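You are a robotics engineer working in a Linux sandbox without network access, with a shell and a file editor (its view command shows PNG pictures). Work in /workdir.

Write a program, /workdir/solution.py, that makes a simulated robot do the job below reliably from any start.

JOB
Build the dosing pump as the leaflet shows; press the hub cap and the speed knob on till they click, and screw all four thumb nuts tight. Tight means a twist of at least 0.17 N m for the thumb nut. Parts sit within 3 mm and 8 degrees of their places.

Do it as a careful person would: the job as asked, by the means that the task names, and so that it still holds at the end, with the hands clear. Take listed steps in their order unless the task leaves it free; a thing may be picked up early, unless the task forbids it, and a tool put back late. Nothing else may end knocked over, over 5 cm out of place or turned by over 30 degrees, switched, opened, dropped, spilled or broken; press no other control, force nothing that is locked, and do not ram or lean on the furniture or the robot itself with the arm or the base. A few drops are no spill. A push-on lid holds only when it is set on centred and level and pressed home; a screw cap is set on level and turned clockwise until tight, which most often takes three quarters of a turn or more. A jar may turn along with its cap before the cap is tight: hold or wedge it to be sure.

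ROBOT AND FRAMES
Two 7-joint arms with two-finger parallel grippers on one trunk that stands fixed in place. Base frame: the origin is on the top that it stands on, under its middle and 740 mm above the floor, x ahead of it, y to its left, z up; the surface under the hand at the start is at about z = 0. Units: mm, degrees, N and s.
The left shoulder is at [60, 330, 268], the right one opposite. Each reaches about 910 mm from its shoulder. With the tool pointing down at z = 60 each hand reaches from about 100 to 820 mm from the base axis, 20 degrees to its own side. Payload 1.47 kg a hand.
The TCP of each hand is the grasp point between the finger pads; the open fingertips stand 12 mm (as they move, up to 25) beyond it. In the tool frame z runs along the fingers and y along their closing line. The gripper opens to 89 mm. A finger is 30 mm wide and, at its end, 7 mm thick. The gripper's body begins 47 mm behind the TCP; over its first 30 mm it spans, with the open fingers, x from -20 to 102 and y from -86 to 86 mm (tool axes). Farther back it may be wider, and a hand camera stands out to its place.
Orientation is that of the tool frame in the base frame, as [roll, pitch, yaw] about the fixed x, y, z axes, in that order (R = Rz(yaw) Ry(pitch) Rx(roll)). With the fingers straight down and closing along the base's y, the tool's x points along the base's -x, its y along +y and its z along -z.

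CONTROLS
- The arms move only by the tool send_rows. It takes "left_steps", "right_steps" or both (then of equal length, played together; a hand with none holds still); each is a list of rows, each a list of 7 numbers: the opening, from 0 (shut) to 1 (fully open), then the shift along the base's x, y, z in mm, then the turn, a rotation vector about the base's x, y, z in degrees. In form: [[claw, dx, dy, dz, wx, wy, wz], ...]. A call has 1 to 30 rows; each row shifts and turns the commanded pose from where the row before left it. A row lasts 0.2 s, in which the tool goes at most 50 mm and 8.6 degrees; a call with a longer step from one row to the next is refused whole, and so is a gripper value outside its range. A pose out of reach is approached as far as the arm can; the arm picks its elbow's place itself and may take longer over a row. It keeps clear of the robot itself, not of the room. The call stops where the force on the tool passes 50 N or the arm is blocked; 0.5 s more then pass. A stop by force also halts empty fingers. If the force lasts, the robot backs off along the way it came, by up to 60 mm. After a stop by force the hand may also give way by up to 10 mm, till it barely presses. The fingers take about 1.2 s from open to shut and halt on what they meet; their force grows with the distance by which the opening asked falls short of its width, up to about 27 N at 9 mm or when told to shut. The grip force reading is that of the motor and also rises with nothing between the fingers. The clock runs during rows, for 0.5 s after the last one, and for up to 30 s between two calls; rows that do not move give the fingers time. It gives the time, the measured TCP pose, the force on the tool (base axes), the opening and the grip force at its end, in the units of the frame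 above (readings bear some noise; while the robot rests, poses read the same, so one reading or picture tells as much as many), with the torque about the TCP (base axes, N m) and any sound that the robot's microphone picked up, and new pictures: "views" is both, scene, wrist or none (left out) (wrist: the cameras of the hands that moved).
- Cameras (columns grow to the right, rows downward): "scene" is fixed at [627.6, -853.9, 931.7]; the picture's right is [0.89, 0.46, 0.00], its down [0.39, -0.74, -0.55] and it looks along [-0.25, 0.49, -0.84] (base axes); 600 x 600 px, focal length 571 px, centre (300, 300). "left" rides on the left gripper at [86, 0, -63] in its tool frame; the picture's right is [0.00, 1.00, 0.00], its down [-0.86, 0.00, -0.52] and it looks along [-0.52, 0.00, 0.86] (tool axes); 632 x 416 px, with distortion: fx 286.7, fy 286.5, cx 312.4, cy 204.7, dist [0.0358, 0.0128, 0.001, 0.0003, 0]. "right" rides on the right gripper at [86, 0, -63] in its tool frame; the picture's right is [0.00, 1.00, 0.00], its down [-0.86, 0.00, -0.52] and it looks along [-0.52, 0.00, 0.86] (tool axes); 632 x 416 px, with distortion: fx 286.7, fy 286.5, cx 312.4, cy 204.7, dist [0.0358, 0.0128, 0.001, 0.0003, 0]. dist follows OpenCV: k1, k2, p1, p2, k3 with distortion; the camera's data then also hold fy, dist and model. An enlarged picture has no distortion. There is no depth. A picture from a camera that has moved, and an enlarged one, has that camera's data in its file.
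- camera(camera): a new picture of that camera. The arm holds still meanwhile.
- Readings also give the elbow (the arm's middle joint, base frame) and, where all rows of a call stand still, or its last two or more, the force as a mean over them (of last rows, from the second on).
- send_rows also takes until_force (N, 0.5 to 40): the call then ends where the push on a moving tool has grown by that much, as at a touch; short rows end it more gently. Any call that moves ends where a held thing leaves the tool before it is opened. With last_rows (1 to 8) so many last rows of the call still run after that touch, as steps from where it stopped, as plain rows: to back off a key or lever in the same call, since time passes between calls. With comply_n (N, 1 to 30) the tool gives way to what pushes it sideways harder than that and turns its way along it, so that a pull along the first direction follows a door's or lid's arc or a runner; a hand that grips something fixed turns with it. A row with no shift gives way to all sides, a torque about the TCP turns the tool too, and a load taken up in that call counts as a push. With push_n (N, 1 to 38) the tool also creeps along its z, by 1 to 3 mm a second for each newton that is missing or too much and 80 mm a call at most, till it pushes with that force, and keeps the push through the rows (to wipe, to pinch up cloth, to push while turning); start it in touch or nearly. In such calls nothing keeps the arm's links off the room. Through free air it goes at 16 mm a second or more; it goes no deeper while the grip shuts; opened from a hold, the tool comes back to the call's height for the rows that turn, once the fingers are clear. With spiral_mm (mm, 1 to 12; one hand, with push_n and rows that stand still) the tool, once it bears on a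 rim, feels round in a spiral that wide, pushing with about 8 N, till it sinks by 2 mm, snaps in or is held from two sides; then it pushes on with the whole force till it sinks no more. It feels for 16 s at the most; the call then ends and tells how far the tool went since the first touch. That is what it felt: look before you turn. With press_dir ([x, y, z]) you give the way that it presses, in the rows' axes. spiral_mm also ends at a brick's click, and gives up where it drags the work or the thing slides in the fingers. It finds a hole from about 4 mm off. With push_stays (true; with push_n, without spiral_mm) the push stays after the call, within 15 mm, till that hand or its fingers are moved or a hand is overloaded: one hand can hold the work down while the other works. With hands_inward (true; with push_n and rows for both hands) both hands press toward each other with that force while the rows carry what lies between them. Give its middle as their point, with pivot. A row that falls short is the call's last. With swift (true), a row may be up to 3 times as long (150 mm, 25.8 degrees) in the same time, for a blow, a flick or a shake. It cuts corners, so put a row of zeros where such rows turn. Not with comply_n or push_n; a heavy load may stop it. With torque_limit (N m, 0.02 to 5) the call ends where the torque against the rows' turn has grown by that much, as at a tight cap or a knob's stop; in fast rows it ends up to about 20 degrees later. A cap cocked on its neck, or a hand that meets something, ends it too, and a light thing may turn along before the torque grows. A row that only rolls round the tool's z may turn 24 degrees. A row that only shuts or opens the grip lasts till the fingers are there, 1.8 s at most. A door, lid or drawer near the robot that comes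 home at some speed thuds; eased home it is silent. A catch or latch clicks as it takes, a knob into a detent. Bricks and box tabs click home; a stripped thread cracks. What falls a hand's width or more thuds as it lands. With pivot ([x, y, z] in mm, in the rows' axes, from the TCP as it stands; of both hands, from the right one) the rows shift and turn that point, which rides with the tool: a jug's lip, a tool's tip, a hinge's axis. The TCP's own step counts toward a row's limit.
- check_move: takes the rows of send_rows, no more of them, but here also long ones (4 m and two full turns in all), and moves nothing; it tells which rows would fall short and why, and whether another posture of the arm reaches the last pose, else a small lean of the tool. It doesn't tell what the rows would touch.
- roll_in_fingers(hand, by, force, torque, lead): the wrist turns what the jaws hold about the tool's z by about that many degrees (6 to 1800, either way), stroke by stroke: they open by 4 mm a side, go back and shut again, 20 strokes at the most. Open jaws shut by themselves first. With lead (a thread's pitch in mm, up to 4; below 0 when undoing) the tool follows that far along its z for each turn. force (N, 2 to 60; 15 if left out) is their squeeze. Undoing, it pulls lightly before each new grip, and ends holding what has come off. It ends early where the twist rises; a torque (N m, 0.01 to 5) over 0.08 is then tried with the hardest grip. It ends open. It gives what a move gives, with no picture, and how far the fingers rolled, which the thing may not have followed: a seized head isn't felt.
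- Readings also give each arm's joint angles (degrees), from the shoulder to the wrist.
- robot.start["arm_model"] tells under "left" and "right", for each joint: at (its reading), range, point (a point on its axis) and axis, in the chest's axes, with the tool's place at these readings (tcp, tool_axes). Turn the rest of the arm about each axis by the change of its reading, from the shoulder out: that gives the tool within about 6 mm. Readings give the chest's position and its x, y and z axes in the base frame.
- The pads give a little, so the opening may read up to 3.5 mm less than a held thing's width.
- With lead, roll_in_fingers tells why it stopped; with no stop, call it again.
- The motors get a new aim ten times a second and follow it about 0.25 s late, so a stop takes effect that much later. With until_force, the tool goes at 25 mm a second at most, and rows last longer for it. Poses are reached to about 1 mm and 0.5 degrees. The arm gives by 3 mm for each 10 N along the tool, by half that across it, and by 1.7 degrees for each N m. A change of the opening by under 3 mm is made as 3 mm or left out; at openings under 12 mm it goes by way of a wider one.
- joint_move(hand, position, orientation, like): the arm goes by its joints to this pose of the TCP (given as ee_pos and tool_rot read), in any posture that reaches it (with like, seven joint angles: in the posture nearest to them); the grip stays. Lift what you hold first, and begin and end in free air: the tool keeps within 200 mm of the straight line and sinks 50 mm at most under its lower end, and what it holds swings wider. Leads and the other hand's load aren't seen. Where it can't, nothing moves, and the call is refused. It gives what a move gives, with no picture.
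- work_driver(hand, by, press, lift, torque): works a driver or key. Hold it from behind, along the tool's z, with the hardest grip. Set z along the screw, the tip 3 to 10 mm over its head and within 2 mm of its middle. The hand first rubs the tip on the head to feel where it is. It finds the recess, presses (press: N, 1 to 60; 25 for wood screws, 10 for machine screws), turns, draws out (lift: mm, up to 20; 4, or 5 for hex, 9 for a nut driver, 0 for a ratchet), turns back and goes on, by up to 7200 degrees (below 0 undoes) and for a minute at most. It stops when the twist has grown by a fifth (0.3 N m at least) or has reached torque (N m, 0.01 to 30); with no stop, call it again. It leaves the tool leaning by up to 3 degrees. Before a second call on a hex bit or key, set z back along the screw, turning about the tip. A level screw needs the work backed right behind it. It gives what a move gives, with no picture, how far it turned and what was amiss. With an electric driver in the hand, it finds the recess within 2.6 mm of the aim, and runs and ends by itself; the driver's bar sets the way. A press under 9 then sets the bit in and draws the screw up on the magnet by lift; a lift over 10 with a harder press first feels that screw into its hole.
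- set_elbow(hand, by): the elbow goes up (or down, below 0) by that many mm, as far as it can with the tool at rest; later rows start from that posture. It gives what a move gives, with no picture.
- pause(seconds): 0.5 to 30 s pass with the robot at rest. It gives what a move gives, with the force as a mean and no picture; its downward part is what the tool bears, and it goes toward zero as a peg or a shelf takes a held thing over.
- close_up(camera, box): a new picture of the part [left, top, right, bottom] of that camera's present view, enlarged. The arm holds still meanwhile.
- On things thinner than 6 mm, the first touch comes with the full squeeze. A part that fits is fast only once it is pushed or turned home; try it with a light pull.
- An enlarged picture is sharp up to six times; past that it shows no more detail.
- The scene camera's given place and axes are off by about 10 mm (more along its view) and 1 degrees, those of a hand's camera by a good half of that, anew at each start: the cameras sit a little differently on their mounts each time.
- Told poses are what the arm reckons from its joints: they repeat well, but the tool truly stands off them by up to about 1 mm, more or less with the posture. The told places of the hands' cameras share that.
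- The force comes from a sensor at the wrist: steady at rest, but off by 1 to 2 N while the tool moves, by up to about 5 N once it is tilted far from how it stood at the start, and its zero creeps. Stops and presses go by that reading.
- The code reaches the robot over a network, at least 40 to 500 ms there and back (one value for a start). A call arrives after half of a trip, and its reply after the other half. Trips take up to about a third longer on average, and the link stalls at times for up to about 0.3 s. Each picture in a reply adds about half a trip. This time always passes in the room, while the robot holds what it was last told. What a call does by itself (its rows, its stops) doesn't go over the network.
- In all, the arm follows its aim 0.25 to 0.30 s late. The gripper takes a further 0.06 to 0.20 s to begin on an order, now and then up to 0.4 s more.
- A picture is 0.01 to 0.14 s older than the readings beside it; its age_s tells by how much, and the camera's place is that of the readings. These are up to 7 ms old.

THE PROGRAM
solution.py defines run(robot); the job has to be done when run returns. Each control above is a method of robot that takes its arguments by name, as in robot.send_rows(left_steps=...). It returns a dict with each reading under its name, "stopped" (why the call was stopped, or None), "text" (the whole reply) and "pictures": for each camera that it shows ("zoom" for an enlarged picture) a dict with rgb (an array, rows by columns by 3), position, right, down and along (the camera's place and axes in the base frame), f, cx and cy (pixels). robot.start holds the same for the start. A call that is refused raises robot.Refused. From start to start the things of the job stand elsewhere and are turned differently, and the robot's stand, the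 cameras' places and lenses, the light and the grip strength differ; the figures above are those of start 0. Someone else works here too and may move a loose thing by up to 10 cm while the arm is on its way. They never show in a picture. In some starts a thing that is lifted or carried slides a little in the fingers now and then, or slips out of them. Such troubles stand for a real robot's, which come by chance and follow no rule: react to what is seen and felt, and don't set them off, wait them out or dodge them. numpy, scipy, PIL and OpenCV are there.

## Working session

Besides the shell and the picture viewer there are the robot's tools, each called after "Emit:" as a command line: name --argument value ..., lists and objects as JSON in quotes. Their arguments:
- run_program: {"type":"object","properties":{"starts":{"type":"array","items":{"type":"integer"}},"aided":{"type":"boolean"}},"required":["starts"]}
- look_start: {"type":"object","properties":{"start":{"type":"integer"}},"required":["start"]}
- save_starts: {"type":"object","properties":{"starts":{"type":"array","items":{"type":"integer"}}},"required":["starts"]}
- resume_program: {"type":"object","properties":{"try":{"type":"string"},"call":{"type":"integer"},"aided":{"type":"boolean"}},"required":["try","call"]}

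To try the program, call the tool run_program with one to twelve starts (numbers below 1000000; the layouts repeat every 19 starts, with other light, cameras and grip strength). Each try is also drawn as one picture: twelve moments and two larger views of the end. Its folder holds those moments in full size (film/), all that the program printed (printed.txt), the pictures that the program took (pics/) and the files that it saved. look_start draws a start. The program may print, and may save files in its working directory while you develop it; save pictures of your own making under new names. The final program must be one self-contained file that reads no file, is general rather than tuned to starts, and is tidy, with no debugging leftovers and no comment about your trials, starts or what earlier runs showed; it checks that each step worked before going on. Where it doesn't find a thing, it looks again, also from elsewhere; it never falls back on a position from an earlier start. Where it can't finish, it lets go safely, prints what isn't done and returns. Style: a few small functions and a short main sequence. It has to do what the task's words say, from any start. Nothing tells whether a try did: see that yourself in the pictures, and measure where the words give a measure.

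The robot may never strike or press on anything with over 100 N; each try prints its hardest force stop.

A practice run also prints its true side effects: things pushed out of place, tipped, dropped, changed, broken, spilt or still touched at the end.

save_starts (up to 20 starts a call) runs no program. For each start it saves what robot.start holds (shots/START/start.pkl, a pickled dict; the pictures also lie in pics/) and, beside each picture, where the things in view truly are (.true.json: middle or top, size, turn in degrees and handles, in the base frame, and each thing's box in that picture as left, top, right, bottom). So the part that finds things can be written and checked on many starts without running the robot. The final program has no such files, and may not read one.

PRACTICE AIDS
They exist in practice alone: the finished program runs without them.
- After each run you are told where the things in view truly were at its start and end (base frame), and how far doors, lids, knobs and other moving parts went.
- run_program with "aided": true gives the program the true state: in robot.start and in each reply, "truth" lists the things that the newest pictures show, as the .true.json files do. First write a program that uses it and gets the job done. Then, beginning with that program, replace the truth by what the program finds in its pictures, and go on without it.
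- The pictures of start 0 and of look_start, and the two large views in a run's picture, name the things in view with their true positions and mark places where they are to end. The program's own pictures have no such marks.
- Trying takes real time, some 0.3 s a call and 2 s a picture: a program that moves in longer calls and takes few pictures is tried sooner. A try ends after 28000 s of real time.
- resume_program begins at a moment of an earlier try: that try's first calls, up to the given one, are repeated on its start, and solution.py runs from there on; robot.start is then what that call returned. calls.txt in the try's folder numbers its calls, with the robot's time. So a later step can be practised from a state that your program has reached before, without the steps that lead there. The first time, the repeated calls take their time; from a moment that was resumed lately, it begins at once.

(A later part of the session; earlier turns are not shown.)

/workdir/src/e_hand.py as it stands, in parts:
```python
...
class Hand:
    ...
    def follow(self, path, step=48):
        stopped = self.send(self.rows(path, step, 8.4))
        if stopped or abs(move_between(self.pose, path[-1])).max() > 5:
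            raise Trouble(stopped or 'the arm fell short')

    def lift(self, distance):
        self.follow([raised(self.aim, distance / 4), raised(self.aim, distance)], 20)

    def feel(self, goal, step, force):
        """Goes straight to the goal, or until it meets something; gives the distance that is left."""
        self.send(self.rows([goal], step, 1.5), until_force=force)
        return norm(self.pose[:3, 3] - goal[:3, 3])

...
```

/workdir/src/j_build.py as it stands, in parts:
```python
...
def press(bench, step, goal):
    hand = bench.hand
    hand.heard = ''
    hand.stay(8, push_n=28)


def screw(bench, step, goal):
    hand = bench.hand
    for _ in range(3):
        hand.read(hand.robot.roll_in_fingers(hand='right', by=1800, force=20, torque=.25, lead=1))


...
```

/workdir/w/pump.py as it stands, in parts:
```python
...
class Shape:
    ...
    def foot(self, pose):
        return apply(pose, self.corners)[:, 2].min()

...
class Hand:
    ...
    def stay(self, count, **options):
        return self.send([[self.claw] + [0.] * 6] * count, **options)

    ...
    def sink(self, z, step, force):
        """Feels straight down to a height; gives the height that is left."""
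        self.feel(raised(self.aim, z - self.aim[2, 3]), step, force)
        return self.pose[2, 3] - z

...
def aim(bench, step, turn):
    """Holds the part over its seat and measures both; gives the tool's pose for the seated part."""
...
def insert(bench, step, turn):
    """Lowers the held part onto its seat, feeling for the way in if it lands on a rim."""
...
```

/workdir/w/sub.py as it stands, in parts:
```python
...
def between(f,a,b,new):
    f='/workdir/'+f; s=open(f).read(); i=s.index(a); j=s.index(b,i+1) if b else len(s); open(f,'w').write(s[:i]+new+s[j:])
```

```bash
cd /workdir && cat src/b_vision.py src/d_survey.py
```

```text
# ---------------------------------------------------------------- seeing

def told_pose(picture):
    pose = frame(picture['position'])
    axes = np.column_stack([picture['right'], picture['down'], picture['along']])
    pose[:3, :3] = Rotation.from_matrix(axes).as_matrix()
    return pose


class View:
    """A picture from a camera at a pose. Screens are the (shape, pose) pairs that hide things in it."""

    def __init__(self, picture, pose, screens=()):
        self.picture, self.pose, self.screens, self.blurred = picture, pose, list(screens), {}
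        self.eye = pose[:3, 3]
        self.size = np.array(picture['rgb'].shape[1::-1])
        self.focal, self.centre = picture['f'], np.array([picture['cx'], picture['cy']])

    def remounted(self, mount):
        return View(self.picture, told_pose(self.picture) @ mount, self.screens)

    def stretch(self, flat):
        k1, k2 = self.picture.get('dist', (0, 0))[:2]
        square = np.minimum((flat ** 2).sum(-1, keepdims=True), 3)
        return 1 + k1 * square + k2 * square ** 2

    def project(self, points):
        local = apply(inv(self.pose), points)
        flat = local[..., :2] / np.maximum(local[..., 2:], 1e-3)
        return flat * self.stretch(flat) * self.focal + self.centre

    def rays(self, pixels):
        flat = bent = (np.asarray(pixels, float) - self.centre) / self.focal
        for _ in range(6):
            flat = bent / self.stretch(flat)
        return unit(flat @ self.pose[:3, :2].T + self.pose[:3, 2])

    def drop(self, rays, z):
        """Where rays from the eye meet the level z."""
        return self.eye + rays * (z - self.eye[2]) / np.minimum(rays[..., 2:], -1e-3)

    def pixel(self, point):
        """The size of a pixel at that point."""
        return max((point - self.eye) @ self.pose[:3, 2], 1) / self.focal

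    def inside(self, points):
        pixels = self.project(points)
        return ((pixels > 3) & (pixels < self.size - 3)).all(-1)

    def shows(self, points):
        seen = self.inside(points)
        for shape, pose in self.screens:
            seen[seen] = ~shape.hides(pose, points[seen], self.eye)
        return seen

    def uncovered(self, things, margin):
        """A mask of the picture without what these (shape, pose) pairs cover, grown by a margin in pixels."""
        mask = np.ones(self.size[::-1], np.uint8)
        for shape, pose in things:
            for skin in shape.skins:
                points = apply(pose, skin)
                local = apply(inv(self.pose), points)
                points = points[norm(local[:, :2], axis=1) < 4 * local[:, 2]]
                if len(points) > 2:
                    cv2.fillConvexPoly(mask, cv2.convexHull(self.project(points).astype(np.int32)), 0)
        return cv2.erode(mask, np.ones((2 * margin + 1,) * 2, np.uint8), borderValue=0)

    def sample(self, grid, step):
        """The colours at a two-dimensional grid of points, smoothed to suit their spacing."""
        blur = round(max(.7, .6 * step / self.pixel(grid.reshape(-1, 3).mean(0))) * 3) / 3
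        if blur not in self.blurred:
            self.blurred[blur] = cv2.GaussianBlur(self.picture['rgb'].astype(np.float32), (0, 0), blur)
        pixels = (self.project(grid) - .5).astype(np.float32)
        return cv2.remap(self.blurred[blur], pixels, None, cv2.INTER_LINEAR, borderMode=cv2.BORDER_REPLICATE)


def level_grid(centre, half, step):
    """Points on the level of the centre; x runs along the rows, y down the columns."""
    count = int(half / step)
    y, x = np.mgrid[-count:count + 1, -count:count + 1] * step
    return np.dstack([x, y, 0 * x]) + centre


def edge_field(colours):
    """For each pixel the edge's doubled direction, with a length that levels off at 1."""
    dx, dy = (cv2.Sobel(colours, cv2.CV_32F, *order, scale=1 / 8) for order in ((1, 0), (0, 1)))
    size = np.sqrt((dx * dx + dy * dy).sum(2, keepdims=True))
    return np.dstack([(dy * dy - dx * dx).sum(2), -2 * (dx * dy).sum(2)]) / (size * (size + 8) + 1e-6)


def correlate(edges, cells, directions, lengths, count):
    """Slides an outline, given in cells from its middle, over an edge field; gives the best score and shift."""
    angles = 2 * np.arctan2(directions[:, 1], directions[:, 0])
    cells = np.clip(cells.round().astype(int) + count, 0, 2 * count)
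    template = np.zeros((2 * count + 1, 2 * count + 1, 2), np.float32)
    np.add.at(template, (cells[:, 1], cells[:, 0]), np.c_[np.cos(angles), np.sin(angles)] * lengths[:, None])
    scores = cv2.matchTemplate(edges, template, cv2.TM_CCORR) / np.sqrt(lengths.sum() + 1)
    _, score, _, cell = cv2.minMaxLoc(scores)
    return score, np.append(np.array(cell) - len(scores) // 2, 0)


def search(shape, guesses, view, reach):
    """Slides each guessed pose sideways over the picture; gives the slid poses, the best match first."""
    centre = apply(guesses[0], shape.middle)
    step = max(view.pixel(centre), (min(shape.radius, 30) + reach) / 130)
    half = 1.4 * shape.radius
    edges = edge_field(view.sample(level_grid(centre, half + reach, step), step))
    matches = []
    for guess in guesses:
        points, directions, lengths = shape.outline(guess, view)
        flat, ahead = (view.drop(p - view.eye, centre[2]) - centre for p in (points, points + directions))
        score, shift = correlate(edges, flat[:, :2] / step, ahead - flat, lengths, int(half / step))
        matches.append((score, nudged(guess, shift * step)))
    return [pose for _, pose in sorted(matches, key=lambda match: -match[0])]


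def edges_across(view, points, normals, reach):
    """The offsets and strengths of the picture's edges along a short line through each point."""
    step = max(view.pixel(points.mean(0)), reach / 10)
    count = int(np.ceil(reach / step)) + 3
    offsets = np.arange(-count, count + 1) * step
    colours = view.sample(points[:, None] + offsets[:, None] * normals[:, None], step)
    slope = norm(colours[:, 2:] - colours[:, :-2], axis=2) / 2
    before, here, after = slope[:, :-2], slope[:, 1:-1], slope[:, 2:]
    peak = (here >= before) & (here > after)
    fine = np.where(peak, (after - before) / (2 * (2 * here - before - after) + 1e-6), 0)
    return offsets[2:-2] + fine * step, peak * here ** 2 / (here ** 2 + 16), step


@dataclass
class Fit:
    pose: np.ndarray
    share: float  # how much of the expected outline was found
    length: float  # how long that outline is

    @property
    def merit(self):
        return self.share * self.length ** .25


def refine(shape, pose, views, leeway, reach=1.5):
    """Fits the pose to the edges. Leeway holds the likely shifts and turns as rows of six numbers."""
    leeway = np.diag(leeway) if np.ndim(leeway) == 1 else np.array(leeway)
    total, share, length = np.zeros(len(leeway)), 0, 0
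    for span in (reach, reach / 2, .5, .3):
        middle, found = apply(pose, shape.middle), []
        for view in views:
            points, directions, lengths = shape.outline(pose, view)
            if len(points) > 5:
                normals = unit(np.cross(directions, points - view.eye))
                rates = np.c_[normals, np.radians(np.cross(points - middle, normals))] @ leeway.T
                found.append((rates, lengths, *edges_across(view, points, normals, 2 * span)))
        if not found:
            return Fit(pose, 0, 0)
        change, length = np.zeros(len(leeway)), sum(entry[1].sum() for entry in found)
        for _ in range(6):
            matrix, pull, share = np.eye(len(leeway)), -total, 0
            for rates, lengths, offsets, strengths, step in found:
                width = max(span / 2, .7 * step)
                near = strengths * np.exp(-.5 * ((offsets - (rates @ change)[:, None]) / width) ** 2)
                aim = (near * offsets).sum(1) / (near.sum(1) + 1e-9)
                weights = near.max(1) * lengths
                share += weights.sum() / length
                matrix = matrix + rates.T @ (rates * weights[:, None]) / width ** 2 / 8
                pull = pull + rates.T @ (aim * weights) / width ** 2 / 8
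            change = np.linalg.solve(matrix, pull)
        total += change
        move = change @ leeway
        pose = frame(middle + move[:3], move[3:]) @ frame(-middle) @ pose
    return Fit(pose, share, length)


def locate(shape, guesses, view, reach, leeway):
    """The best fit that any of the guessed poses leads to."""
    fits = [refine(shape, pose, [view], leeway) for pose in search(shape, guesses, view, reach)[:6]]
    return max(fits, key=lambda fit: fit.merit)


# ---------------------------------------------------------------- finding things in the overview pictures

OVERVIEW_MIDDLE, OVERVIEW_HALF = np.array([350., -335., 0.]), 620


def raised_points(views):
    """Printed features that two views share and that lie above the table."""
    sift, features, points = cv2.SIFT_create(1200, contrastThreshold=.025), [], []
    for view in views:
        grey = cv2.cvtColor(view.picture['rgb'], cv2.COLOR_RGB2GRAY)
        keys, looks = sift.detectAndCompute(grey, view.uncovered(view.screens, 6))
        if keys:
            features.append((view.eye, view.rays([key.pt for key in keys]), unit(looks)))
    for (eye, rays, looks), (other_eye, other_rays, other_looks) in itertools.combinations(features, 2):
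        baseline = other_eye - eye
        likeness = looks @ other_looks.T * (abs(unit(np.cross(rays, baseline)) @ other_rays.T) < .015)
        partners = likeness.argmax(1)
        normals = np.cross(rays, other_rays[partners])
        depths = (np.cross(baseline, other_rays[partners]) * normals).sum(1) / ((normals ** 2).sum(1) + 1e-9)
        sure = (likeness.max(1) > .85) & (likeness.argmax(0)[partners] == np.arange(len(rays))) & (depths > 120)
        points += [point for point in (eye + rays * depths[:, None])[sure] if 15 < point[2] < 265]
    points = np.reshape(points, (-1, 3))
    return points[np.unique((points / (20, 20, 200)).round(), axis=0, return_index=True)[1]]


def find_leaflet(views):
    """The leaflet's pose: the leaning plane that holds the most raised features."""
    points, planes = raised_points(views), []
    for yaw in range(-90, 1):
        along, back, up = apply(at(yaw=-yaw), points).T
        feet = back - up * np.tan(np.radians(30))
        planes += [(along[abs(feet - foot) < 4], yaw, foot) for foot in feet]
    along, yaw, foot = max(planes, key=lambda plane: len(plane[0]), default=((), 0, 0))
    if len(along) < 10:
        raise Trouble('the leaflet was not found')
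    guesses = [at(yaw=yaw) @ at(np.median(along) + shift, foot) for shift in range(-140, 141, 10)]
    return max((refine(LEAFLET, guess, views, [6, 3, 0, 0, 0, 1], 5) for guess in guesses),
               key=lambda fit: fit.share * fit.length).pose


def mosaic(views, known, z, step, measure):
    """A measure of the colours in all views, laid onto the level z, without what the known things cover."""
    grid = level_grid(OVERVIEW_MIDDLE + z * Z, OVERVIEW_HALF, step)
    total, weights = 0, 1e-4
    for view in views:
        pixels = view.project(grid).astype(np.float32)
        free = cv2.remap(view.uncovered(view.screens + known, 3), pixels, None, cv2.INTER_NEAREST)
        weight = (free * unit(view.eye - grid)[..., 2] ** 12)[..., None]
        total, weights = total + weight * np.atleast_3d(measure(view.sample(grid, step))), weights + weight
    return (total / weights * on_table(grid)[..., None]).astype(np.float32), grid


def find_large(shape, z, foot, views, known, period=360):
    """The likeliest pose of a large thing, by the edges of its face at the height z over its foot."""
    step = shape.radius / 40
    edges, _ = mosaic(views, known, foot + z, step, edge_field)
    face = shape.sharp & (abs(shape.points[:, 2] - z) < .1)
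    matches = []
    for yaw in np.arange(0, period, 3):
        pose = at(yaw=yaw) @ frame(-shape.middle * (1, 1, 0))
        spans = apply(at(yaw=yaw), shape.spans[face])
        score, shift = correlate(edges, apply(pose, shape.points[face])[:, :2] / step, spans, norm(spans, axis=1), 40)
        matches.append((score, nudged(pose, OVERVIEW_MIDDLE + shift * step + foot * Z)))
    return refine(shape, max(matches, key=lambda match: match[0])[1], views, [4, 4, 0, 0, 0, 3], 4).pose


def peaks(score, grid, least, count):
    """The grid's points with the highest scores, at least 22 mm apart."""
    spots = []
    while score.max() > least and len(spots) < count:
        spots.append(grid.reshape(-1, 3)[score.argmax()])
        score = score * (norm(grid - spots[-1], axis=2) > 22)
    return spots


def painted(colours, paint):
    """1 where white-balanced colours have this paint: a range of hues, or None for something small and dark."""
    hue, saturation, value = cv2.split(cv2.cvtColor(colours.astype(np.float32), cv2.COLOR_RGB2HSV))
    if paint is None:
        surround = cv2.morphologyEx(value, cv2.MORPH_CLOSE, np.ones((31, 31)))
        return ((value < .5 * surround) & (saturation < .35)).astype(np.float32)
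    return ((abs(wrap(hue - np.mean(paint))) < np.ptp(paint) / 2) & (saturation > .33) & (value > 25)).astype(np.float32)


def painted_spots(views, known, z, paint, balance):
    share, grid = mosaic(views, known, z, 2, lambda colours: painted(colours * balance, paint))
    return peaks(cv2.GaussianBlur(share, (0, 0), 3), grid, .15, 12)


def outlined_spots(views, known, z):
    """Places with closed outlines that belong to nothing known, the clearest first."""
    edges, grid = mosaic(views, known, z, 1.3, edge_field)
    edges *= np.maximum(1 - .3 / (norm(edges, axis=2, keepdims=True) + 1e-6), 0)
    all_edges, straight = (cv2.GaussianBlur(part, (0, 0), 6) for part in (norm(edges, axis=2), edges))
    return peaks(all_edges - norm(straight, axis=2), grid, .005, 20)
```

```bash
cd /workdir && cat src/h_find.py; cat w/dev.py w/mk.py w/sub.py w/build.py; ls; ls runs | tail -20
```

```text
# ---------------------------------------------------------------- taking stock

OVERVIEW = [(-22, 640, 380, 180, 25), (-5, 640, 380, 180, 25), (-20, 430, 430, 180, 25), (10, 400, 430, 180, 20),
            (45, 380, 400, 180, 20), (70, 400, 380, 180, 20), (80, 250, 380, 165, 10)]
SLIDE = [2, 2, 0, 0, 0, 3]  # leeway of a thing that rests on a known level


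def overview(bench, veer=0):
    """Pictures of the whole table; the camera's places are given by their bearing, radius and height."""
    hand, bench.views = bench.hand, []
    for bearing, radius, z, roll, tilt in OVERVIEW:
        pose = tool_pose(BASE + polar(radius, bearing, z), bearing + roll + veer, tilt)
        with suppress(OutOfReach):
            bench.travel([pose @ frame(-hand.camera[:3, 3])])
            bench.views.append(hand.look())


def white_balance(views):
    grid = level_grid(OVERVIEW_MIDDLE, OVERVIEW_HALF, 20)
    grey = np.median(np.vstack([view.sample(grid, 2)[on_table(grid) & view.inside(grid)] for view in views]), axis=0)
    return grey.mean() / grey


def calibrate(bench):
    """Finds how the camera sits on the hand, and where the motor stands, from several sides of the motor."""
    hand, motor, views = bench.hand, bench.pump[None], []
    for roll, tilt in ((90, 0), (120, 40), (180, -20), (240, 20), (300, 0)):
        bench.face(apply(motor.pose, LANDMARKS.middle), 170, roll, tilt)
        views.append(bench.look(LANDMARKS, motor.pose, 25, motor))
    marks = LANDMARKS.points[::len(LANDMARKS.points) // 30]
    for reach, leeway in ((25, [3, 3, 5, 1, 1, 1.5]), (3, [1, 1, 2, .5, .5, .5])):
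        fits = [locate(LANDMARKS, [motor.pose], view, reach, leeway) for view in views]
        seen = [unit(apply(inv(view.pose) @ fit.pose, marks)) for view, fit in zip(views, fits)]

        def misfit(guess):
            mount, points = frame(guess[:3], guess[3:6]), apply(at(*guess[6:]), marks)
            errors = [(unit(apply(inv(told_pose(view.picture) @ mount), points)) - rays) * 250 * fit.share
                      for view, rays, fit in zip(views, seen, fits)]
            return np.r_[np.ravel(errors), guess[:6] * (.1, .1, .1, 1, 1, 1), guess[8] * .3]

        guess = least_squares(misfit, [0] * 6 + [*motor.pose[:3, 3], heading(motor.pose[:, 0])], loss='soft_l1', f_scale=.3).x
        hand.mount, motor.pose, bench.level = frame(guess[:3], guess[3:6]), at(*guess[6:]), guess[8]
        views, bench.views = ([view.remounted(hand.mount) for view in group] for group in (views, bench.views))
    if np.median([fit.share for fit in fits]) < .4:
        raise Trouble('the motor was not recognised')


def survey(bench, veer):
    """Finds the leaflet, the motor and the two boards on which parts are laid out."""
    bench.room, bench.boards, bench.loose, bench.pump = bench.room[:3], [], [], {}
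    overview(bench, veer)
    bench.balance = white_balance(bench.views)
    bench.room.append(Thing(LEAFLET, find_leaflet(bench.views)))
    bench.pump[None] = Thing(MOTOR, find_large(MOTOR, DECK, 0, bench.views, bench.screens()))
    calibrate(bench)
    find(bench, TRACK_HOUSING)
    for board in (TRAY, MAT):
        bench.boards.append(Thing(board, find_large(board, BOARD, bench.level, bench.views, bench.screens(), 180)))


def spots(bench, kind):
    """Places where the latest wide pictures suggest that a thing of this kind has its foot."""
    views, level = bench.views, bench.level
    if kind.face:
        for foot in (kind.stand, 0, BOARD):
            known = bench.screens(*bench.boards)
            yield find_large(kind.shape, kind.face, level + foot, views, known, 360 // len(kind.turns))[:3, 3]
        return
    tray = bench.boards[0].pose
    for pose in sorted((tray, tray @ at(yaw=180)), key=lambda pose: -pose[:, 1] @ TABLE[:, 1]):
        places = [apply(pose, (x, y, kind.stand)) for x, y in kind.tray_places]
        yield from (place for place in places if any(view.inside(place) for view in views))
    if kind.paint != ():
        for spot in painted_spots(views, bench.screens(*bench.boards), level + 12, kind.paint, bench.balance):
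            yield np.append(spot[:2], bench.ground(spot))
    for spot in outlined_spots(views, bench.screens(*bench.boards), level + 10):
        yield np.append(spot[:2], bench.ground(spot))


def has_paint(bench, view, kind, pose):
    """Whether the view shows the kind's colour where it would be at this pose."""
    if kind.face or kind.paint is None:
        return True
    body = view.uncovered([(kind.shape, pose)], 0) < view.uncovered([], 0)
    colours = (view.picture['rgb'][body] * bench.balance)[None]
    return painted(colours, kind.paint).mean() > .4 if kind.paint else painted(colours, (-181, 181)).mean() < .3


def recognise(bench, view, kind, spot):
    """The best fit of this kind near the spot, in any way in which it can rest or lean there."""
    shape, levels = kind.shape, {spot[2]}
    if spot[2] == bench.ground(spot):
        levels = {bench.ground(spot + polar(15, angle)) for angle in range(0, 360, 90)}
    fits = []
    for level in levels:
        guesses = [shape.rested(attitude, np.append(spot[:2], level)) for attitude in kind.attitudes()]
        fits.append(locate(shape, guesses, view, 22, SLIDE))
        if fits[-1].share < .5 and not kind.face:
            leaning = [shape.rested(nudged(pose, turn=polar(22, angle)), np.append(apply(pose, shape.middle)[:2], level))
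                       for pose in search(shape, guesses, view, 22)[:6] for angle in range(0, 360, 45)]
            fits.append(locate(shape, leaning, view, 12, [2, 2, 2, 8, 8, 8]))
    return max(fits, key=lambda fit: fit.merit)


def examine(bench, kind, spot):
    """Takes a close look at a spot; notes and gives the thing there if it is of this kind or of a like one."""
    middle = spot + kind.shape.middle[2] * Z
    bench.face(middle, 100 + kind.shape.radius)
    view = bench.hand.look(middle, kind.shape.radius + 22, bench.screens(*bench.boards))
    rivals = [other for other in KINDS if other is kind or kind.paint and other.paint == kind.paint]
    fit, kind = max(((recognise(bench, view, rival, spot), rival) for rival in rivals), key=lambda pair: pair[0].merit)
    if fit.share < .45 or not has_paint(bench, view, kind, fit.pose):
        return None
    if kind.two_way and lean(fit.pose) > 90:
        fit.pose = fit.pose @ frame(2 * kind.shape.middle * Z, 180 * X)
    bench.loose.append(Thing(kind.shape, fit.pose, kind))
    return bench.loose[-1]


def find(bench, kind, near=None):
    """Finds one more loose thing of a kind: around a place if one is given, then on the whole table."""
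    if near is not None:
        bench.views = []
        for roll in (150, 210):
            bench.face(near, 240, roll, 20)
            bench.views.append(bench.hand.look())
    for veer in (None, 15, -15):
        if veer:
            overview(bench, veer)
        for spot in spots(bench, kind):
            if all(norm((thing.middle - spot)[:2]) > 20 for thing in bench.loose):
                with suppress(OutOfReach):
                    thing = examine(bench, kind, spot)
                    if thing and thing.kind is kind:
                        return thing
    raise Trouble(f'the {kind.name} was not found')


def take_stock(bench):
    for veer in (0, 15, -15):
        try:
            survey(bench, veer)
            break
        except Trouble as trouble:
            print(f'Looking again, since {trouble}.')
    else:
        raise Trouble('the table could not be made out')
    for kind in KINDS:
        while sum(thing.kind is kind for thing in bench.loose) < kind.count:
            find(bench, kind)
"""Development wrapper: logs, annotated pictures, checkpoints."""
import sys,os,time,pickle,traceback,importlib
sys.path.insert(0,'/workdir/w')
import numpy as np,cv2
import pump as P
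from draw import draw
np.set_printoptions(suppress=True,precision=2,linewidth=220)
NAMES={id(v):k for k,v in vars(P).items() if isinstance(v,(P.Shape,P.Kind))}
GLOB={k:v for k,v in vars(P).items() if isinstance(v,(P.Shape,P.Kind))}
for i,st in enumerate(getattr(P,'STEPS',[])):
    GLOB[f'step{i}']=st; NAMES[id(st)]=f'step{i}'
    if id(st.guide) not in NAMES: GLOB[f'guide{i}']=st.guide; NAMES[id(st.guide)]=f'guide{i}'
for w in range(0,91): GLOB[f'fingers{w}']=None
class S: calls=0; t0=time.time(); robot=None; n=0; depth=0; truth=None; simt=0; fing={}
def log(*a): print(f'[{S.calls:4d} {S.simt:5.0f}s {time.time()-S.t0:4.0f}r]',*a,file=S.out,flush=True)
def ps(p):
    return f'({p[0,3]:.1f},{p[1,3]:.1f},{p[2,3]:.1f} y{P.heading(p[:,0]):.1f} l{P.lean(p):.1f})'
def ts(p):
    r,h,roll=P.wrist(p); tilt=np.degrees(np.arctan2(p[2,0],-p[2,2]))
    return f'({p[0,3]:.1f},{p[1,3]:.1f},{p[2,3]:.1f} roll{roll:.0f} tilt{tilt:.1f} wr{r:.0f})'
class Spy:
    def __init__(s,r): s._r=r; s.start=r.start; s.Refused=r.Refused
    def __getattr__(s,n):
        f=getattr(s._r,n)
        def g(**k):
            S.calls+=1
            try: r=f(**k)
            except Exception as e: log('REFUSED',n,e); raise
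            S.simt=r.get('time',S.simt)
            if r.get('truth'): S.truth=r['truth']
            opts={a:b for a,b in k.items() if not a.endswith('_steps')}
            if n=='check_move':
                if 'short' in r['text']: log('  check:',r['text'][:170].replace('\n',' '))
            elif n not in('camera','close_up'):
                known=('time','left_','right_','chest')
                extra=' | '.join(l for l in r['text'].split('\n') if l.strip() and not l.strip().startswith(known) and 'joints allow' not in l)
                rows=k.get('right_steps',[])
                if opts or r['stopped'] or extra not in getattr(S,'plain',()) or S.verbose:
                    extra=extra.replace('(right hand): the force on the tool changed by as much as was asked; the commanded pose now lies on the row\'s line, as far along as the tool got','TOUCH')
                    log(f'  {n} n={len(rows)}',opts,np.array(r['right_ee_pos']),'w',r['right_width'],'F',np.array(r['right_ft_force']),'T',np.array(r['right_wrist_torque']),extra[:400])
                if not opts and not r['stopped'] and not hasattr(S,'plain'): S.plain=(extra,'')
            return r
        return g
def wrap(owner,name,after=None,before=None):
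    f=getattr(owner,name,None)
    if f is None: return
    def g(*a,**k):
        if before: before(*a,**k)
        S.depth+=name in('refine','locate')
        try: r=f(*a,**k)
        finally: S.depth-=name in('refine','locate')
        if after: after(r,*a,**k)
        return r
    setattr(owner,name,g)
def save_fit(shape,start,fit,view):
    S.n+=1; nm=NAMES.get(id(shape),'?')
    d=P.apply(fit.pose,shape.middle)-P.apply(start,shape.middle)
    log(f'  fit#{S.n} {nm} {ps(fit.pose)} d={d} t={P.turn_between(start,fit.pose)} share={fit.share:.2f} len={fit.length:.0f}')
    if S.pics:
        cv2.imwrite(f'fit{S.n:03d}.jpg',draw(view,[(shape,fit.pose)],1,f'{S.n} {nm} {fit.share:.2f}'))
def on_refine(fit,shape,pose,views,*a,**k):
    if S.depth==0 and len(views)==1: save_fit(shape,pose,fit,views[0])
def on_locate(fit,shape,guesses,view,*a,**k):
    if S.depth==0: save_fit(shape,guesses[0],fit,view)
class Pk(pickle.Pickler):
    def persistent_id(s,o):
        if isinstance(o,Spy): return 'robot'
        if id(o) in NAMES: return NAMES[id(o)]
        if id(o) in S.fing: return S.fing[id(o)]
class Un(pickle.Unpickler):
    def persistent_load(s,i): return S.robot if i=='robot' else P.fingers(int(i[7:])) if i.startswith('fingers') else GLOB[i]
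def dump(o,f):
    P.View.__getstate__=lambda v:{**v.__dict__,'blurred':{}}
    Pk(open(f,'wb')).dump(o)
def load(f): return Un(open(f,'rb')).load()
def checkpoint(bench,name):
    views=bench.views
    if name!='stock': bench.views=[]
    dump((bench,S.calls,S.n),f'cp_{name}.pkl'); bench.views=views; log('CHECKPOINT',name,'call',S.calls)
def setup(robot,verbose=False,pics=True,keep=True):
    S.out=open('log.txt','w'); S.real=sys.stdout; sys.stdout=S.out; S.robot=Spy(robot); S.verbose=verbose; S.pics=pics; S.t0=time.time()
    wrap(P,'refine',on_refine); wrap(P,'locate',on_locate)
    wrap(P,'fingers',lambda r,w:S.fing.__setitem__(id(r),f'fingers{w}'))
    def on_look(v,*a,**k):
        if keep: dump((v,a[0].pose,a[0].width),f'view{S.calls:04d}.pkl')
    wrap(P.Hand,'look',on_look)
    wrap(P.Bench,'travel',lambda r,b,g:log('  travel ->',ts(b.hand.pose)))
    wrap(P,'examine',lambda r,b,k,s:log('examine',k.name,s,'->',r and (r.kind.name,r.middle,ps(r.pose))))
    wrap(P,'calibrate',lambda r,b:log('calibrated',b.hand.mount[:3,3],P.turn_between(np.eye(4),b.hand.mount),'motor',ps(b.pump[None].pose),'centre',P.apply(b.pump[None].pose,(30,0,69))))
    wrap(P,'find_large',lambda r,sh,*a,**k:log('large',NAMES[id(sh)],ps(r)))
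    wrap(P,'direct_plan',lambda r,b,t,s:log('direct',t.kind.name,ps(t.pose),r and ('pick',ts(t.pose@P.at(yaw=r[1])@r[0].pose),'turn',r[2])))
    wrap(P,'righting_plan',lambda r,b,t:log('righting',t.kind.name,ps(t.pose),r and ('pick',ts(t.pose@r[0].pose),'w',round(r[0].width,1),'tipping',round(r[1]),'cost',round(r[0].cost,1))))
    wrap(P,'take',lambda r,b,t,g:log('taken w',b.hand.width,'hold',b.hold[:3,3],'nominal',P.inv(g.pose)[:3,3]))
    wrap(P,'see_hold',lambda r,b:log('hold',b.hold[:3,3],'axis',b.hold[:3,2]*57.3,'w',b.hand.width))
    wrap(P,'aim',lambda r,b,s,t:(log('aim',ts(r)),setattr(S,'goal',r)))
    wrap(P.Hand,'feel',lambda r,h,g,*a,**k:log('  feel left',round(r,1),'off goal',(h.pose-getattr(S,'goal',g))[:3,3] if P.norm((h.pose-getattr(S,'goal',g))[:2,3])<10 else (h.pose-g)[:3,3],P.turn_between(g,h.pose)))
    wrap(P,'find_leaflet',lambda r,*a:log('leaflet',ps(r)))
    return S.robot
def guarded(f):
    try: f()
    except BaseException: traceback.print_exc(file=S.out); log('CRASH'); print('CRASH',traceback.format_exc()[-400:],file=S.real)
    log('END'); sys.stdout=S.real
import sys
src,first,last=sys.argv[1:4]
open('/workdir/solution.py','w').write(f'''import sys; sys.path.insert(0,'/workdir/w')
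from dev import *
def run(robot):
    robot=setup(robot)
    def main():
        b,S.calls,S.n=load('/workdir/runs/{src}/cp_{first if first!="0" else "stock"}.pkl'); b.hand.aim=getattr(b.hand,'aim',b.hand.pose); b.hand.read(robot.start)
        for i,st in list(enumerate(P.STEPS))[{first}:{last}]:
            log('=== STEP',i,st.kind.name); P.mount(b,st); checkpoint(b,i+1)
    guarded(main)
''')
import subprocess; print(subprocess.run(f'grep "CHECKPOINT {first if first!="0" else "stock"} " /workdir/runs/{src}/log.txt',shell=True,capture_output=True,text=True).stdout)
def sub(f,a,b):
    f='/workdir/'+f; s=open(f).read(); assert s.count(a)>=1,(f,a); open(f,'w').write(s.replace(a,b,1))
def between(f,a,b,new):
    f='/workdir/'+f; s=open(f).read(); i=s.index(a); j=s.index(b,i+1) if b else len(s); open(f,'w').write(s[:i]+new+s[j:])
import glob
open('/workdir/w/pump.py','w').write(''.join(open(f).read() for f in sorted(glob.glob('/workdir/src/*.py'))))
pics
runs
shots
solution.py
src
start0
w
006_start14
006_start15
006_start16
006_start17
006_start18
007_start11
007_start12
007_start18
008_start14
009_start12
010_start12
011_start0
011_start11
011_start12
011_start18
012_start0
013_start0
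014_start0
015_start0
016_start0
```

```bash
cd /workdir && tail -40 runs/016_start0/log.txt | cut -c1-260; ls w pics | head -80
```

```text
[ 313   496s  145r]   check: right hand would fall short: row 12, 13, 14, 15, 16 (row 12: the arm would meet the robot's body; short by 6.0 mm and 0.0 degrees; no clear posture reaches the last pose 
[ 314   496s  145r]   check: right hand would fall short: row 13, 14, 15, 16 (row 13: the arm would meet the robot's body; short by 15.0 mm and 1.0 degrees; no clear posture reaches the last pose fro
[ 315   496s  146r]   check: right hand would fall short: row 11, 12, 13, 14, 15, 16 (row 11: the arm would meet the robot's body; short by 4.0 mm and 0.0 degrees; no clear posture reaches the last p
[ 316   496s  146r]   check: right hand would fall short: row 12, 13, 14, 15, 16 (row 12: the arm would meet the robot's body; short by 16.0 mm and 0.0 degrees; no clear posture reaches the last pose
[ 317   496s  147r]   check: right hand would fall short: row 12, 13, 14, 15, 16 (row 12: the arm would meet the robot's body; short by 20.0 mm and 1.0 degrees; no clear posture reaches the last pose
[ 318   496s  147r]   check: right hand would fall short: row 12, 13, 14, 15, 16 (row 12: the arm would meet the robot's body; short by 20.0 mm and 1.0 degrees; no clear posture reaches the last pose
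[ 318   496s  147r] direct hub cap (144.6,-268.2,0.2 y-0.0 l0.0) None
[ 319   496s  151r] righting hub cap (144.6,-268.2,0.2 y-0.0 l0.0) ('pick', '(144.6,-268.3,30.6 roll177 tilt-22.0 wr217)', 'w', np.float64(22.0), 'tipping', 0, 'cost', np.float64(0.0))
[ 322   508s  154r]   travel -> (163.9,-257.0,85.7 roll177 tilt-22.2 wr240)
[ 323   508s  155r]   fit#89 CAP (144.3,-268.0,0.2 y0.0 l0.0) d=[-0.29  0.23  0.  ] t=[0.   0.   0.07] share=0.86 len=141
[ 325   512s  157r]   send_rows n=6 {'until_force': 6} [ 144.6 -267.9   30.4] w 30.0 F [-0.5 -0.4  0.5] T [ 0.07 -0.09  0.  ] 
[ 325   512s  157r]   feel left 0.4 off goal [ 0.32  0.13 -0.16] [ 0.   -0.    0.13]
[ 327   515s  160r]   send_rows n=4 {} [ 144.7 -267.5   48.1] w 22.0 F [-0.4 -0.4  0. ] T [ 0.06 -0.06 -0.01] right hand out of reach, approached as far as the arm can: row 2 (row 2: the arm would meet the robot's body; short by 13.0 mm and 0.0 degrees)
Traceback (most recent call last):
  File "/workdir/w/dev.py", line 100, in guarded
    try: f()
         ~^^
  File "solution.py", line 8, in main
    log('=== STEP',i,st.kind.name); P.mount(b,st); checkpoint(b,i+1)
                                    ~~~~~~~^^^^^^
  File "/workdir/w/pump.py", line 1226, in mount
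    rearrange(bench, thing)
    ~~~~~~~~~^^^^^^^^^^^^^^
  File "/workdir/w/pump.py", line 1157, in rearrange
    take(bench, thing, grip)
    ~~~~^^^^^^^^^^^^^^^^^^^^
  File "/workdir/w/dev.py", line 50, in g
    try: r=f(*a,**k)
           ~^^^^^^^^
  File "/workdir/w/pump.py", line 1108, in take
    hand.lift(APPROACH)
    ~~~~~~~~~^^^^^^^^^^
  File "/workdir/w/pump.py", line 666, in lift
    self.follow([raised(self.aim, distance / 4), raised(self.aim, distance)], 20)
    ~~~~~~~~~~~^^^^^^^^^^^^^^^^^^^^^^^^^^^^^^^^^^^^^^^^^^^^^^^^^^^^^^^^^^^^^^^^^^
  File "/workdir/w/pump.py", line 663, in follow
    raise Trouble(stopped or 'the arm fell short')
pump.Trouble: the arm fell short
[ 327   515s  160r] CRASH
[ 327   515s  160r] END
pics:

w:
__pycache__
build.py
cal0.py
cal11.pkl
cal12.pkl
cal18.pkl
dev.py
draw.py
fit9.py
geo.py
large0.pkl
large1.pkl
large10.pkl
large11.pkl
large12.pkl
large13.pkl
large14.pkl
large15.pkl
large16.pkl
large17.pkl
large18.pkl
large2.pkl
large3.pkl
large4.pkl
large5.pkl
large6.pkl
large7.pkl
large8.pkl
large9.pkl
layouts.pkl
leaf.py
leaf0.png
leaf1.png
leaf2.png
leaf2.py
lib.py
list.py
m1.png
m2.png
m3.png
meas.py
meas2.py
merge.py
mk.py
mont.py
nuts.py
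pump.py
sc0.png
sc12.png
sc18.png
sc6.png
show9.py
sub.py
surv.py
t_gap.py
t_grip.py
t_lean.py
t_paint.py
t_spot.py
t_surv.py
tune.py
tune2.py
```

View /workdir/start0/pics/000_scene.png

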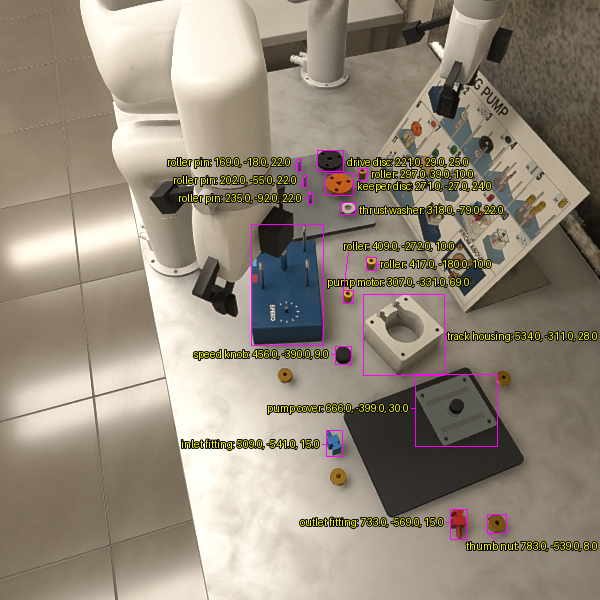

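```bash
cd /workdir && cat > /tmp/e1.py <<'EOF'
import sys; sys.path.insert(0,'/workdir/w')
from sub import *
between('src/e_hand.py','    def lift(self','    def feel(','''    def lift(self, distance):
        """Goes straight up, or back along the fingers if they reach in toward the arm's foot."""
        back = backed if self.aim[2, 0] < -.1 else raised
        self.follow([back(self.aim, distance / 4), back(self.aim, distance)], 20)

''')
EOF
python3 /tmp/e1.py && python3 w/build.py && python3 w/mk.py 016_start0 9 11
```

```text
[ 306   496s  141r] CHECKPOINT 9 call 306
```

Emit:
resume_program --try "016_start0" --call 306

```text
start 0: the program ran to its end; ended at 563 s after 53 calls; force stops 0; side effects: none; picture: runs/017_start0/film.png
truly, at the start (base frame, mm): pump motor middle [307.0, -331.0, 69.0], turned -59.0 degrees; thrust washer middle [318.0, -79.0, 22.0], turned -48.0 degrees; drive disc middle [221.0, 29.0, 25.0], turned -48.0 degrees; roller pin middle [169.0, -18.0, 22.0], turned -48.0 degrees; roller middle [297.0, 39.0, 10.0], turned -30.0 degrees; roller pin middle [202.0, -55.0, 22.0], turned -48.0 degrees; roller middle [409.0, -272.0, 10.0], turned 71.0 degrees; roller pin middle [235.0, -92.0, 22.0], turned -48.0 degrees; roller middle [417.0, -180.0, 10.0], turned -148.0 degrees; keeper disc middle [271.0, -27.0, 24.0], turned -48.0 degrees; track housing middle [534.0, -311.0, 28.0], turned -115.0 degrees; inlet fitting middle [509.0, -541.0, 15.0], turned -129.0 degrees; outlet fitting middle [733.0, -569.0, 15.0], turned 27.0 degrees; pump cover middle [666.0, -399.0, 30.0], turned -41.0 degrees; speed knob middle [456.0, -390.0, 9.0], turned 128.0 degrees; thumb nut middle [783.0, -539.0, 8.0], turned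 -49.0 degrees
truly, at the end (base frame, mm): pump motor middle [307.0, -331.0, 69.0], turned -59.0 degrees; drive disc middle [292.0, -306.0, 70.0], turned -177.0 degrees; roller pin middle [310.0, -295.0, 87.0], turned -88.0 degrees; roller middle [310.0, -294.0, 85.0], turned -118.0 degrees; roller pin middle [274.0, -296.0, 87.0], turned -133.0 degrees; roller middle [293.0, -327.0, 85.0], turned -50.0 degrees; roller pin middle [293.0, -327.0, 87.0], turned -32.0 degrees; roller middle [273.0, -296.0, 85.0], turned 153.0 degrees; keeper disc middle [292.0, -306.0, 98.0], turned -57.0 degrees; track housing middle [534.0, -311.0, 28.0], turned -115.0 degrees; inlet fitting middle [509.0, -541.0, 15.0], turned -129.0 degrees; outlet fitting middle [733.0, -569.0, 15.0], turned 27.0 degrees; pump cover middle [666.0, -399.0, 30.0], turned -41.0 degrees; hub cap middle [292.0, -305.0, 110.0], turned 45.0 degrees; speed knob middle [456.0, -390.0, 9.0], turned 128.0 degrees; thumb nut middle [783.0, -539.0, 8.0], turned -49.0 degrees
CRASH 1127, in let_go
    hand.lift(APPROACH)
    ~~~~~~~~~^^^^^^^^^^
  File "/workdir/w/pump.py", line 668, in lift
    self.follow([back(self.aim, distance / 4), back(self.aim, distance)], 20)
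    ~~~~~~~~~~~^^^^^^^^^^^^^^^^^^^^^^^^^^^^^^^^^^^^^^^^^^^^^^^^^^^^^^^^^^^^^^
  File "/workdir/w/pump.py", line 663, in follow
    raise Trouble(stopped or 'the arm fell short')
pump.Trouble: the arm fell short
```

```bash
cd /workdir && grep -v "check:" runs/017_start0/log.txt | cut -c1-330
```

```text
[ 306     0s    0r] === STEP 9 hub cap
[ 318     0s    5r] direct hub cap (144.6,-268.2,0.2 y-0.0 l0.0) None
[ 319     0s    9r] righting hub cap (144.6,-268.2,0.2 y-0.0 l0.0) ('pick', '(144.6,-268.3,30.6 roll177 tilt-22.0 wr217)', 'w', np.float64(22.0), 'tipping', 0, 'cost', np.float64(0.0))
[ 320   505s   10r]   send_rows n=2 {} [ 291.3 -306.   177.5] w 30.0 F [-0.3  0.2  0.1] T [-0.02 -0.03  0.  ] 
[ 322   508s   11r]   travel -> (164.0,-257.3,85.6 roll177 tilt-22.2 wr240)
[ 323   508s   12r]   fit#89 CAP (144.0,-268.2,0.2 y-0.2 l0.0) d=[-0.6  -0.02  0.  ] t=[ 0.    0.   -0.11] share=0.86 len=142
[ 325   513s   14r]   send_rows n=7 {'until_force': 6} [ 144.3 -268.5   30.4] w 30.0 F [-0.3 -0.3  0.4] T [ 0.07 -0.07  0.  ] 
[ 325   513s   14r]   feel left 0.4 off goal [ 0.32 -0.22 -0.16] [ 0.   -0.    0.11]
[ 327   516s   17r] taken w 22.0 hold [11.13 -0.   28.29] nominal [11.43 -0.   28.12]
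[ 330   523s   24r]   travel -> (424.8,-650.4,90.5 roll180 tilt-22.1 wr598)
[ 331   523s   24r]   fit#90 CAP (425.1,-650.8,60.0 y-70.7 l1.7) d=[ 0.45 -0.46 -0.12] t=[-0.96 -1.6   0.26] share=0.81 len=110
[ 331   523s   24r] hold [11.96  0.01 28.08] axis [-23.16   0.34 -52.41] w 21.6
[ 333   528s   28r]   send_rows n=10 {'until_force': 3} [ 425.  -651.1   30.6] w 21.6 F [-0.9 -0.1  0.6] T [ 0.01 -0.14 -0.04] stopped in row 10 TOUCH
[ 333   528s   28r]   feel left 1.7 off goal [ 0.52 -0.63  1.51] [-0.07  0.13  0.02]
[ 337   533s   32r]   travel -> (424.7,-651.4,118.9 roll180 tilt0.0 wr486)
[ 338   533s   33r]   fit#91 CAP (425.1,-651.4,0.2 y-0.1 l0.0) d=[-0.11 -0.03  0.  ] t=[ 0.    0.   -0.08] share=0.79 len=165
[ 338   533s   33r] examine hub cap [ 425.16 -651.41    0.24] -> ('hub cap', array([ 425.05, -651.44,    6.74]), '(425.1,-651.4,0.2 y-0.1 l0.0)')
[ 340   533s   34r] direct hub cap (425.1,-651.4,0.2 y-0.1 l0.0) ('pick', '(425.1,-651.4,29.3 roll176 tilt-0.0 wr486)', 'turn', 240)
[ 343   538s   36r]   travel -> (425.2,-651.2,89.4 roll176 tilt0.0 wr486)
[ 344   538s   36r]   fit#92 CAP (425.3,-651.5,0.2 y134.9 l0.0) d=[ 0.29 -0.04  0.  ] t=[0.   0.   0.02] share=0.78 len=163
[ 346   542s   39r]   send_rows n=6 {'until_force': 6} [ 425. -651.   29.] w 30.8 F [-0.4  0.1  0.1] T [-0.01 -0.06  0.01] 
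[ 346   542s   39r]   feel left 0.7 off goal [-0.35  0.48 -0.3 ] [ 0.07 -0.21 -0.15]
[ 348   545s   42r] taken w 22.0 hold [ 0.6   0.   29.07] nominal [ 0.    0.   29.06]
[ 350   549s   45r]   travel -> (290.9,-306.8,186.6 roll176 tilt0.1 wr232)
[ 351   549s   46r]   fit#93 LANDMARKS (291.9,-305.8,0.3 y-58.5 l0.0) d=[0.25 0.44 0.  ] t=[ 0.    0.   -0.05] share=0.67 len=389
[ 352   549s   48r]   fit#94 CAP (291.0,-306.9,157.6 y-178.2 l0.6) d=[-0.51 -0.12  0.05] t=[0.18 0.59 0.02] share=0.76 len=119
[ 352   549s   48r] hold [ 0.02  0.08 29.02] axis [  0.68  -0.01 -57.3 ] w 22.0
[ 353   549s   49r]   fit#95 SHAFT (291.9,-305.7,0.3 y-58.3 l0.0) d=[-0.02  0.14 -0.01] t=[0.   0.   0.13] share=0.56 len=87
[ 353   549s   49r] aim (291.5,-305.6,131.3 roll175 tilt0.7 wr229)
[ 355   555s   52r]   send_rows n=9 {'until_force': 8} [ 291.7 -305.7  137.4] w 22.0 F [-0.2  0.1  0. ] T [-0.01 -0.03  0.01] 
[ 355   555s   52r]   feel left 0.1 off goal [ 0.17 -0.07  6.06] [0.11 0.21 0.  ]
[ 356   556s   57r]   send_rows n=5 {'until_force': 6} [ 291.9 -305.8  133.5] w 22.0 F [-0.5  0.2  0.9] T [-0.02 -0.01  0.  ] stopped in row 5 TOUCH
[ 356   556s   57r]   feel left 5.2 off goal [ 0.37 -0.17  2.16] [0.09 0.16 0.  ]
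[ 357   559s   65r]   send_rows n=8 {'push_n': 28} [ 293.6 -305.9  128.7] w 21.6 F [-10.6  -0.2  26. ] T [ 0.11 -0.04  0.04] heard: snap
Traceback (most recent call last):
  File "/workdir/w/dev.py", line 100, in guarded
    try: f()
         ~^^
  File "solution.py", line 8, in main
    log('=== STEP',i,st.kind.name); P.mount(b,st); checkpoint(b,i+1)
                                    ~~~~~~~^^^^^^
  File "/workdir/w/pump.py", line 1236, in mount
    let_go(bench)
    ~~~~~~^^^^^^^
  File "/workdir/w/pump.py", line 1127, in let_go
    hand.lift(APPROACH)
    ~~~~~~~~~^^^^^^^^^^
  File "/workdir/w/pump.py", line 668, in lift
    self.follow([back(self.aim, distance / 4), back(self.aim, distance)], 20)
    ~~~~~~~~~~~^^^^^^^^^^^^^^^^^^^^^^^^^^^^^^^^^^^^^^^^^^^^^^^^^^^^^^^^^^^^^^
  File "/workdir/w/pump.py", line 663, in follow
    raise Trouble(stopped or 'the arm fell short')
pump.Trouble: the arm fell short
[ 359   563s   79r] CRASH
[ 359   563s   79r] END
```

```bash
cd /workdir && tail -5 runs/017_start0/calls.txt | cut -c1-600; ls runs/017_start0 runs/017_start0/film
```

```text
355 554.6 s send_rows
356 556.5 s send_rows
357 558.9 s send_rows
358 561.0 s send_rows
359 562.7 s send_rows
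runs/017_start0:
calls.txt
film
film.png
fit089.jpg
fit090.jpg
fit091.jpg
fit092.jpg
fit093.jpg
fit094.jpg
fit095.jpg
log.txt
pics
printed.txt
solution.py
view0323.pkl
view0331.pkl
view0338.pkl
view0344.pkl
view0351.pkl
view0352.pkl
view0353.pkl

runs/017_start0/film:
00_365s.png
01_384s.png
02_405s.png
03_405s.png
04_427s.png
05_449s.png
06_474s.png
07_499s.png
08_528s.png
09_528s.png
10_556s.png
11_563s.png
```

```bash
cd /workdir && cat > /tmp/e1.py <<'EOF'
import sys; sys.path.insert(0,'/workdir/w')
from sub import *
between('src/j_build.py','def press(','def screw(','''def press(bench, step, goal):
    hand = bench.hand
    hand.heard = ''
    hand.sink(goal[2, 3] - 14, 1, 28)
    hand.stay(3)


''')
EOF
python3 /tmp/e1.py && python3 w/build.py && python3 w/mk.py 016_start0 9 12 && sed -i 's/setup(robot)/setup(robot,verbose=True)/' solution.py
```

```text
[ 306   496s  141r] CHECKPOINT 9 call 306
```

Emit:
resume_program --try "016_start0" --call 306

```text
start 0: the program ran to its end; ended at 632 s after 98 calls; force stops 0; side effects: none; picture: runs/018_start0/film.png
truly, at the start (base frame, mm): pump motor middle [307.0, -331.0, 69.0], turned -59.0 degrees; thrust washer middle [318.0, -79.0, 22.0], turned -48.0 degrees; drive disc middle [221.0, 29.0, 25.0], turned -48.0 degrees; roller pin middle [169.0, -18.0, 22.0], turned -48.0 degrees; roller middle [297.0, 39.0, 10.0], turned -30.0 degrees; roller pin middle [202.0, -55.0, 22.0], turned -48.0 degrees; roller middle [409.0, -272.0, 10.0], turned 71.0 degrees; roller pin middle [235.0, -92.0, 22.0], turned -48.0 degrees; roller middle [417.0, -180.0, 10.0], turned -148.0 degrees; keeper disc middle [271.0, -27.0, 24.0], turned -48.0 degrees; track housing middle [534.0, -311.0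, 28.0], turned -115.0 degrees; inlet fitting middle [509.0, -541.0, 15.0], turned -129.0 degrees; outlet fitting middle [733.0, -569.0, 15.0], turned 27.0 degrees; pump cover middle [666.0, -399.0, 30.0], turned -41.0 degrees; speed knob middle [456.0, -390.0, 9.0], turned 128.0 degrees; thumb nut middle [783.0, -539.0, 8.0], turned -49.0 degrees
truly, at the end (base frame, mm): pump motor middle [307.0, -331.0, 69.0], turned -59.0 degrees; drive disc middle [292.0, -306.0, 70.0], turned -177.0 degrees; roller pin middle [310.0, -294.0, 87.0], turned -88.0 degrees; roller middle [309.0, -294.0, 85.0], turned -117.0 degrees; roller pin middle [274.0, -296.0, 87.0], turned -132.0 degrees; roller pin middle [293.0, -327.0, 87.0], turned -31.0 degrees; roller middle [274.0, -296.0, 85.0], turned 153.0 degrees; keeper disc middle [292.0, -306.0, 98.0], turned -56.0 degrees; track housing middle [292.0, -306.0, 90.0], turned -59.0 degrees; inlet fitting middle [232.0, -322.0, 102.0], turned -59.0 degrees; outlet fitting middle [733.0, -569.0, 15.0], turned 27.0 degrees; pump cover middle [666.0, -399.0, 30.0], turned -41.0 degrees; hub cap middle [292.0, -305.0, 110.0], turned 43.0 degrees; speed knob middle [456.0, -390.0, 9.0], turned 128.0 degrees; thumb nut middle [783.0, -539.0, 8.0], turned -49.0 degrees; thumb nut middle [721.0, -302.0, 8.0], turned 100.0 degrees
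```

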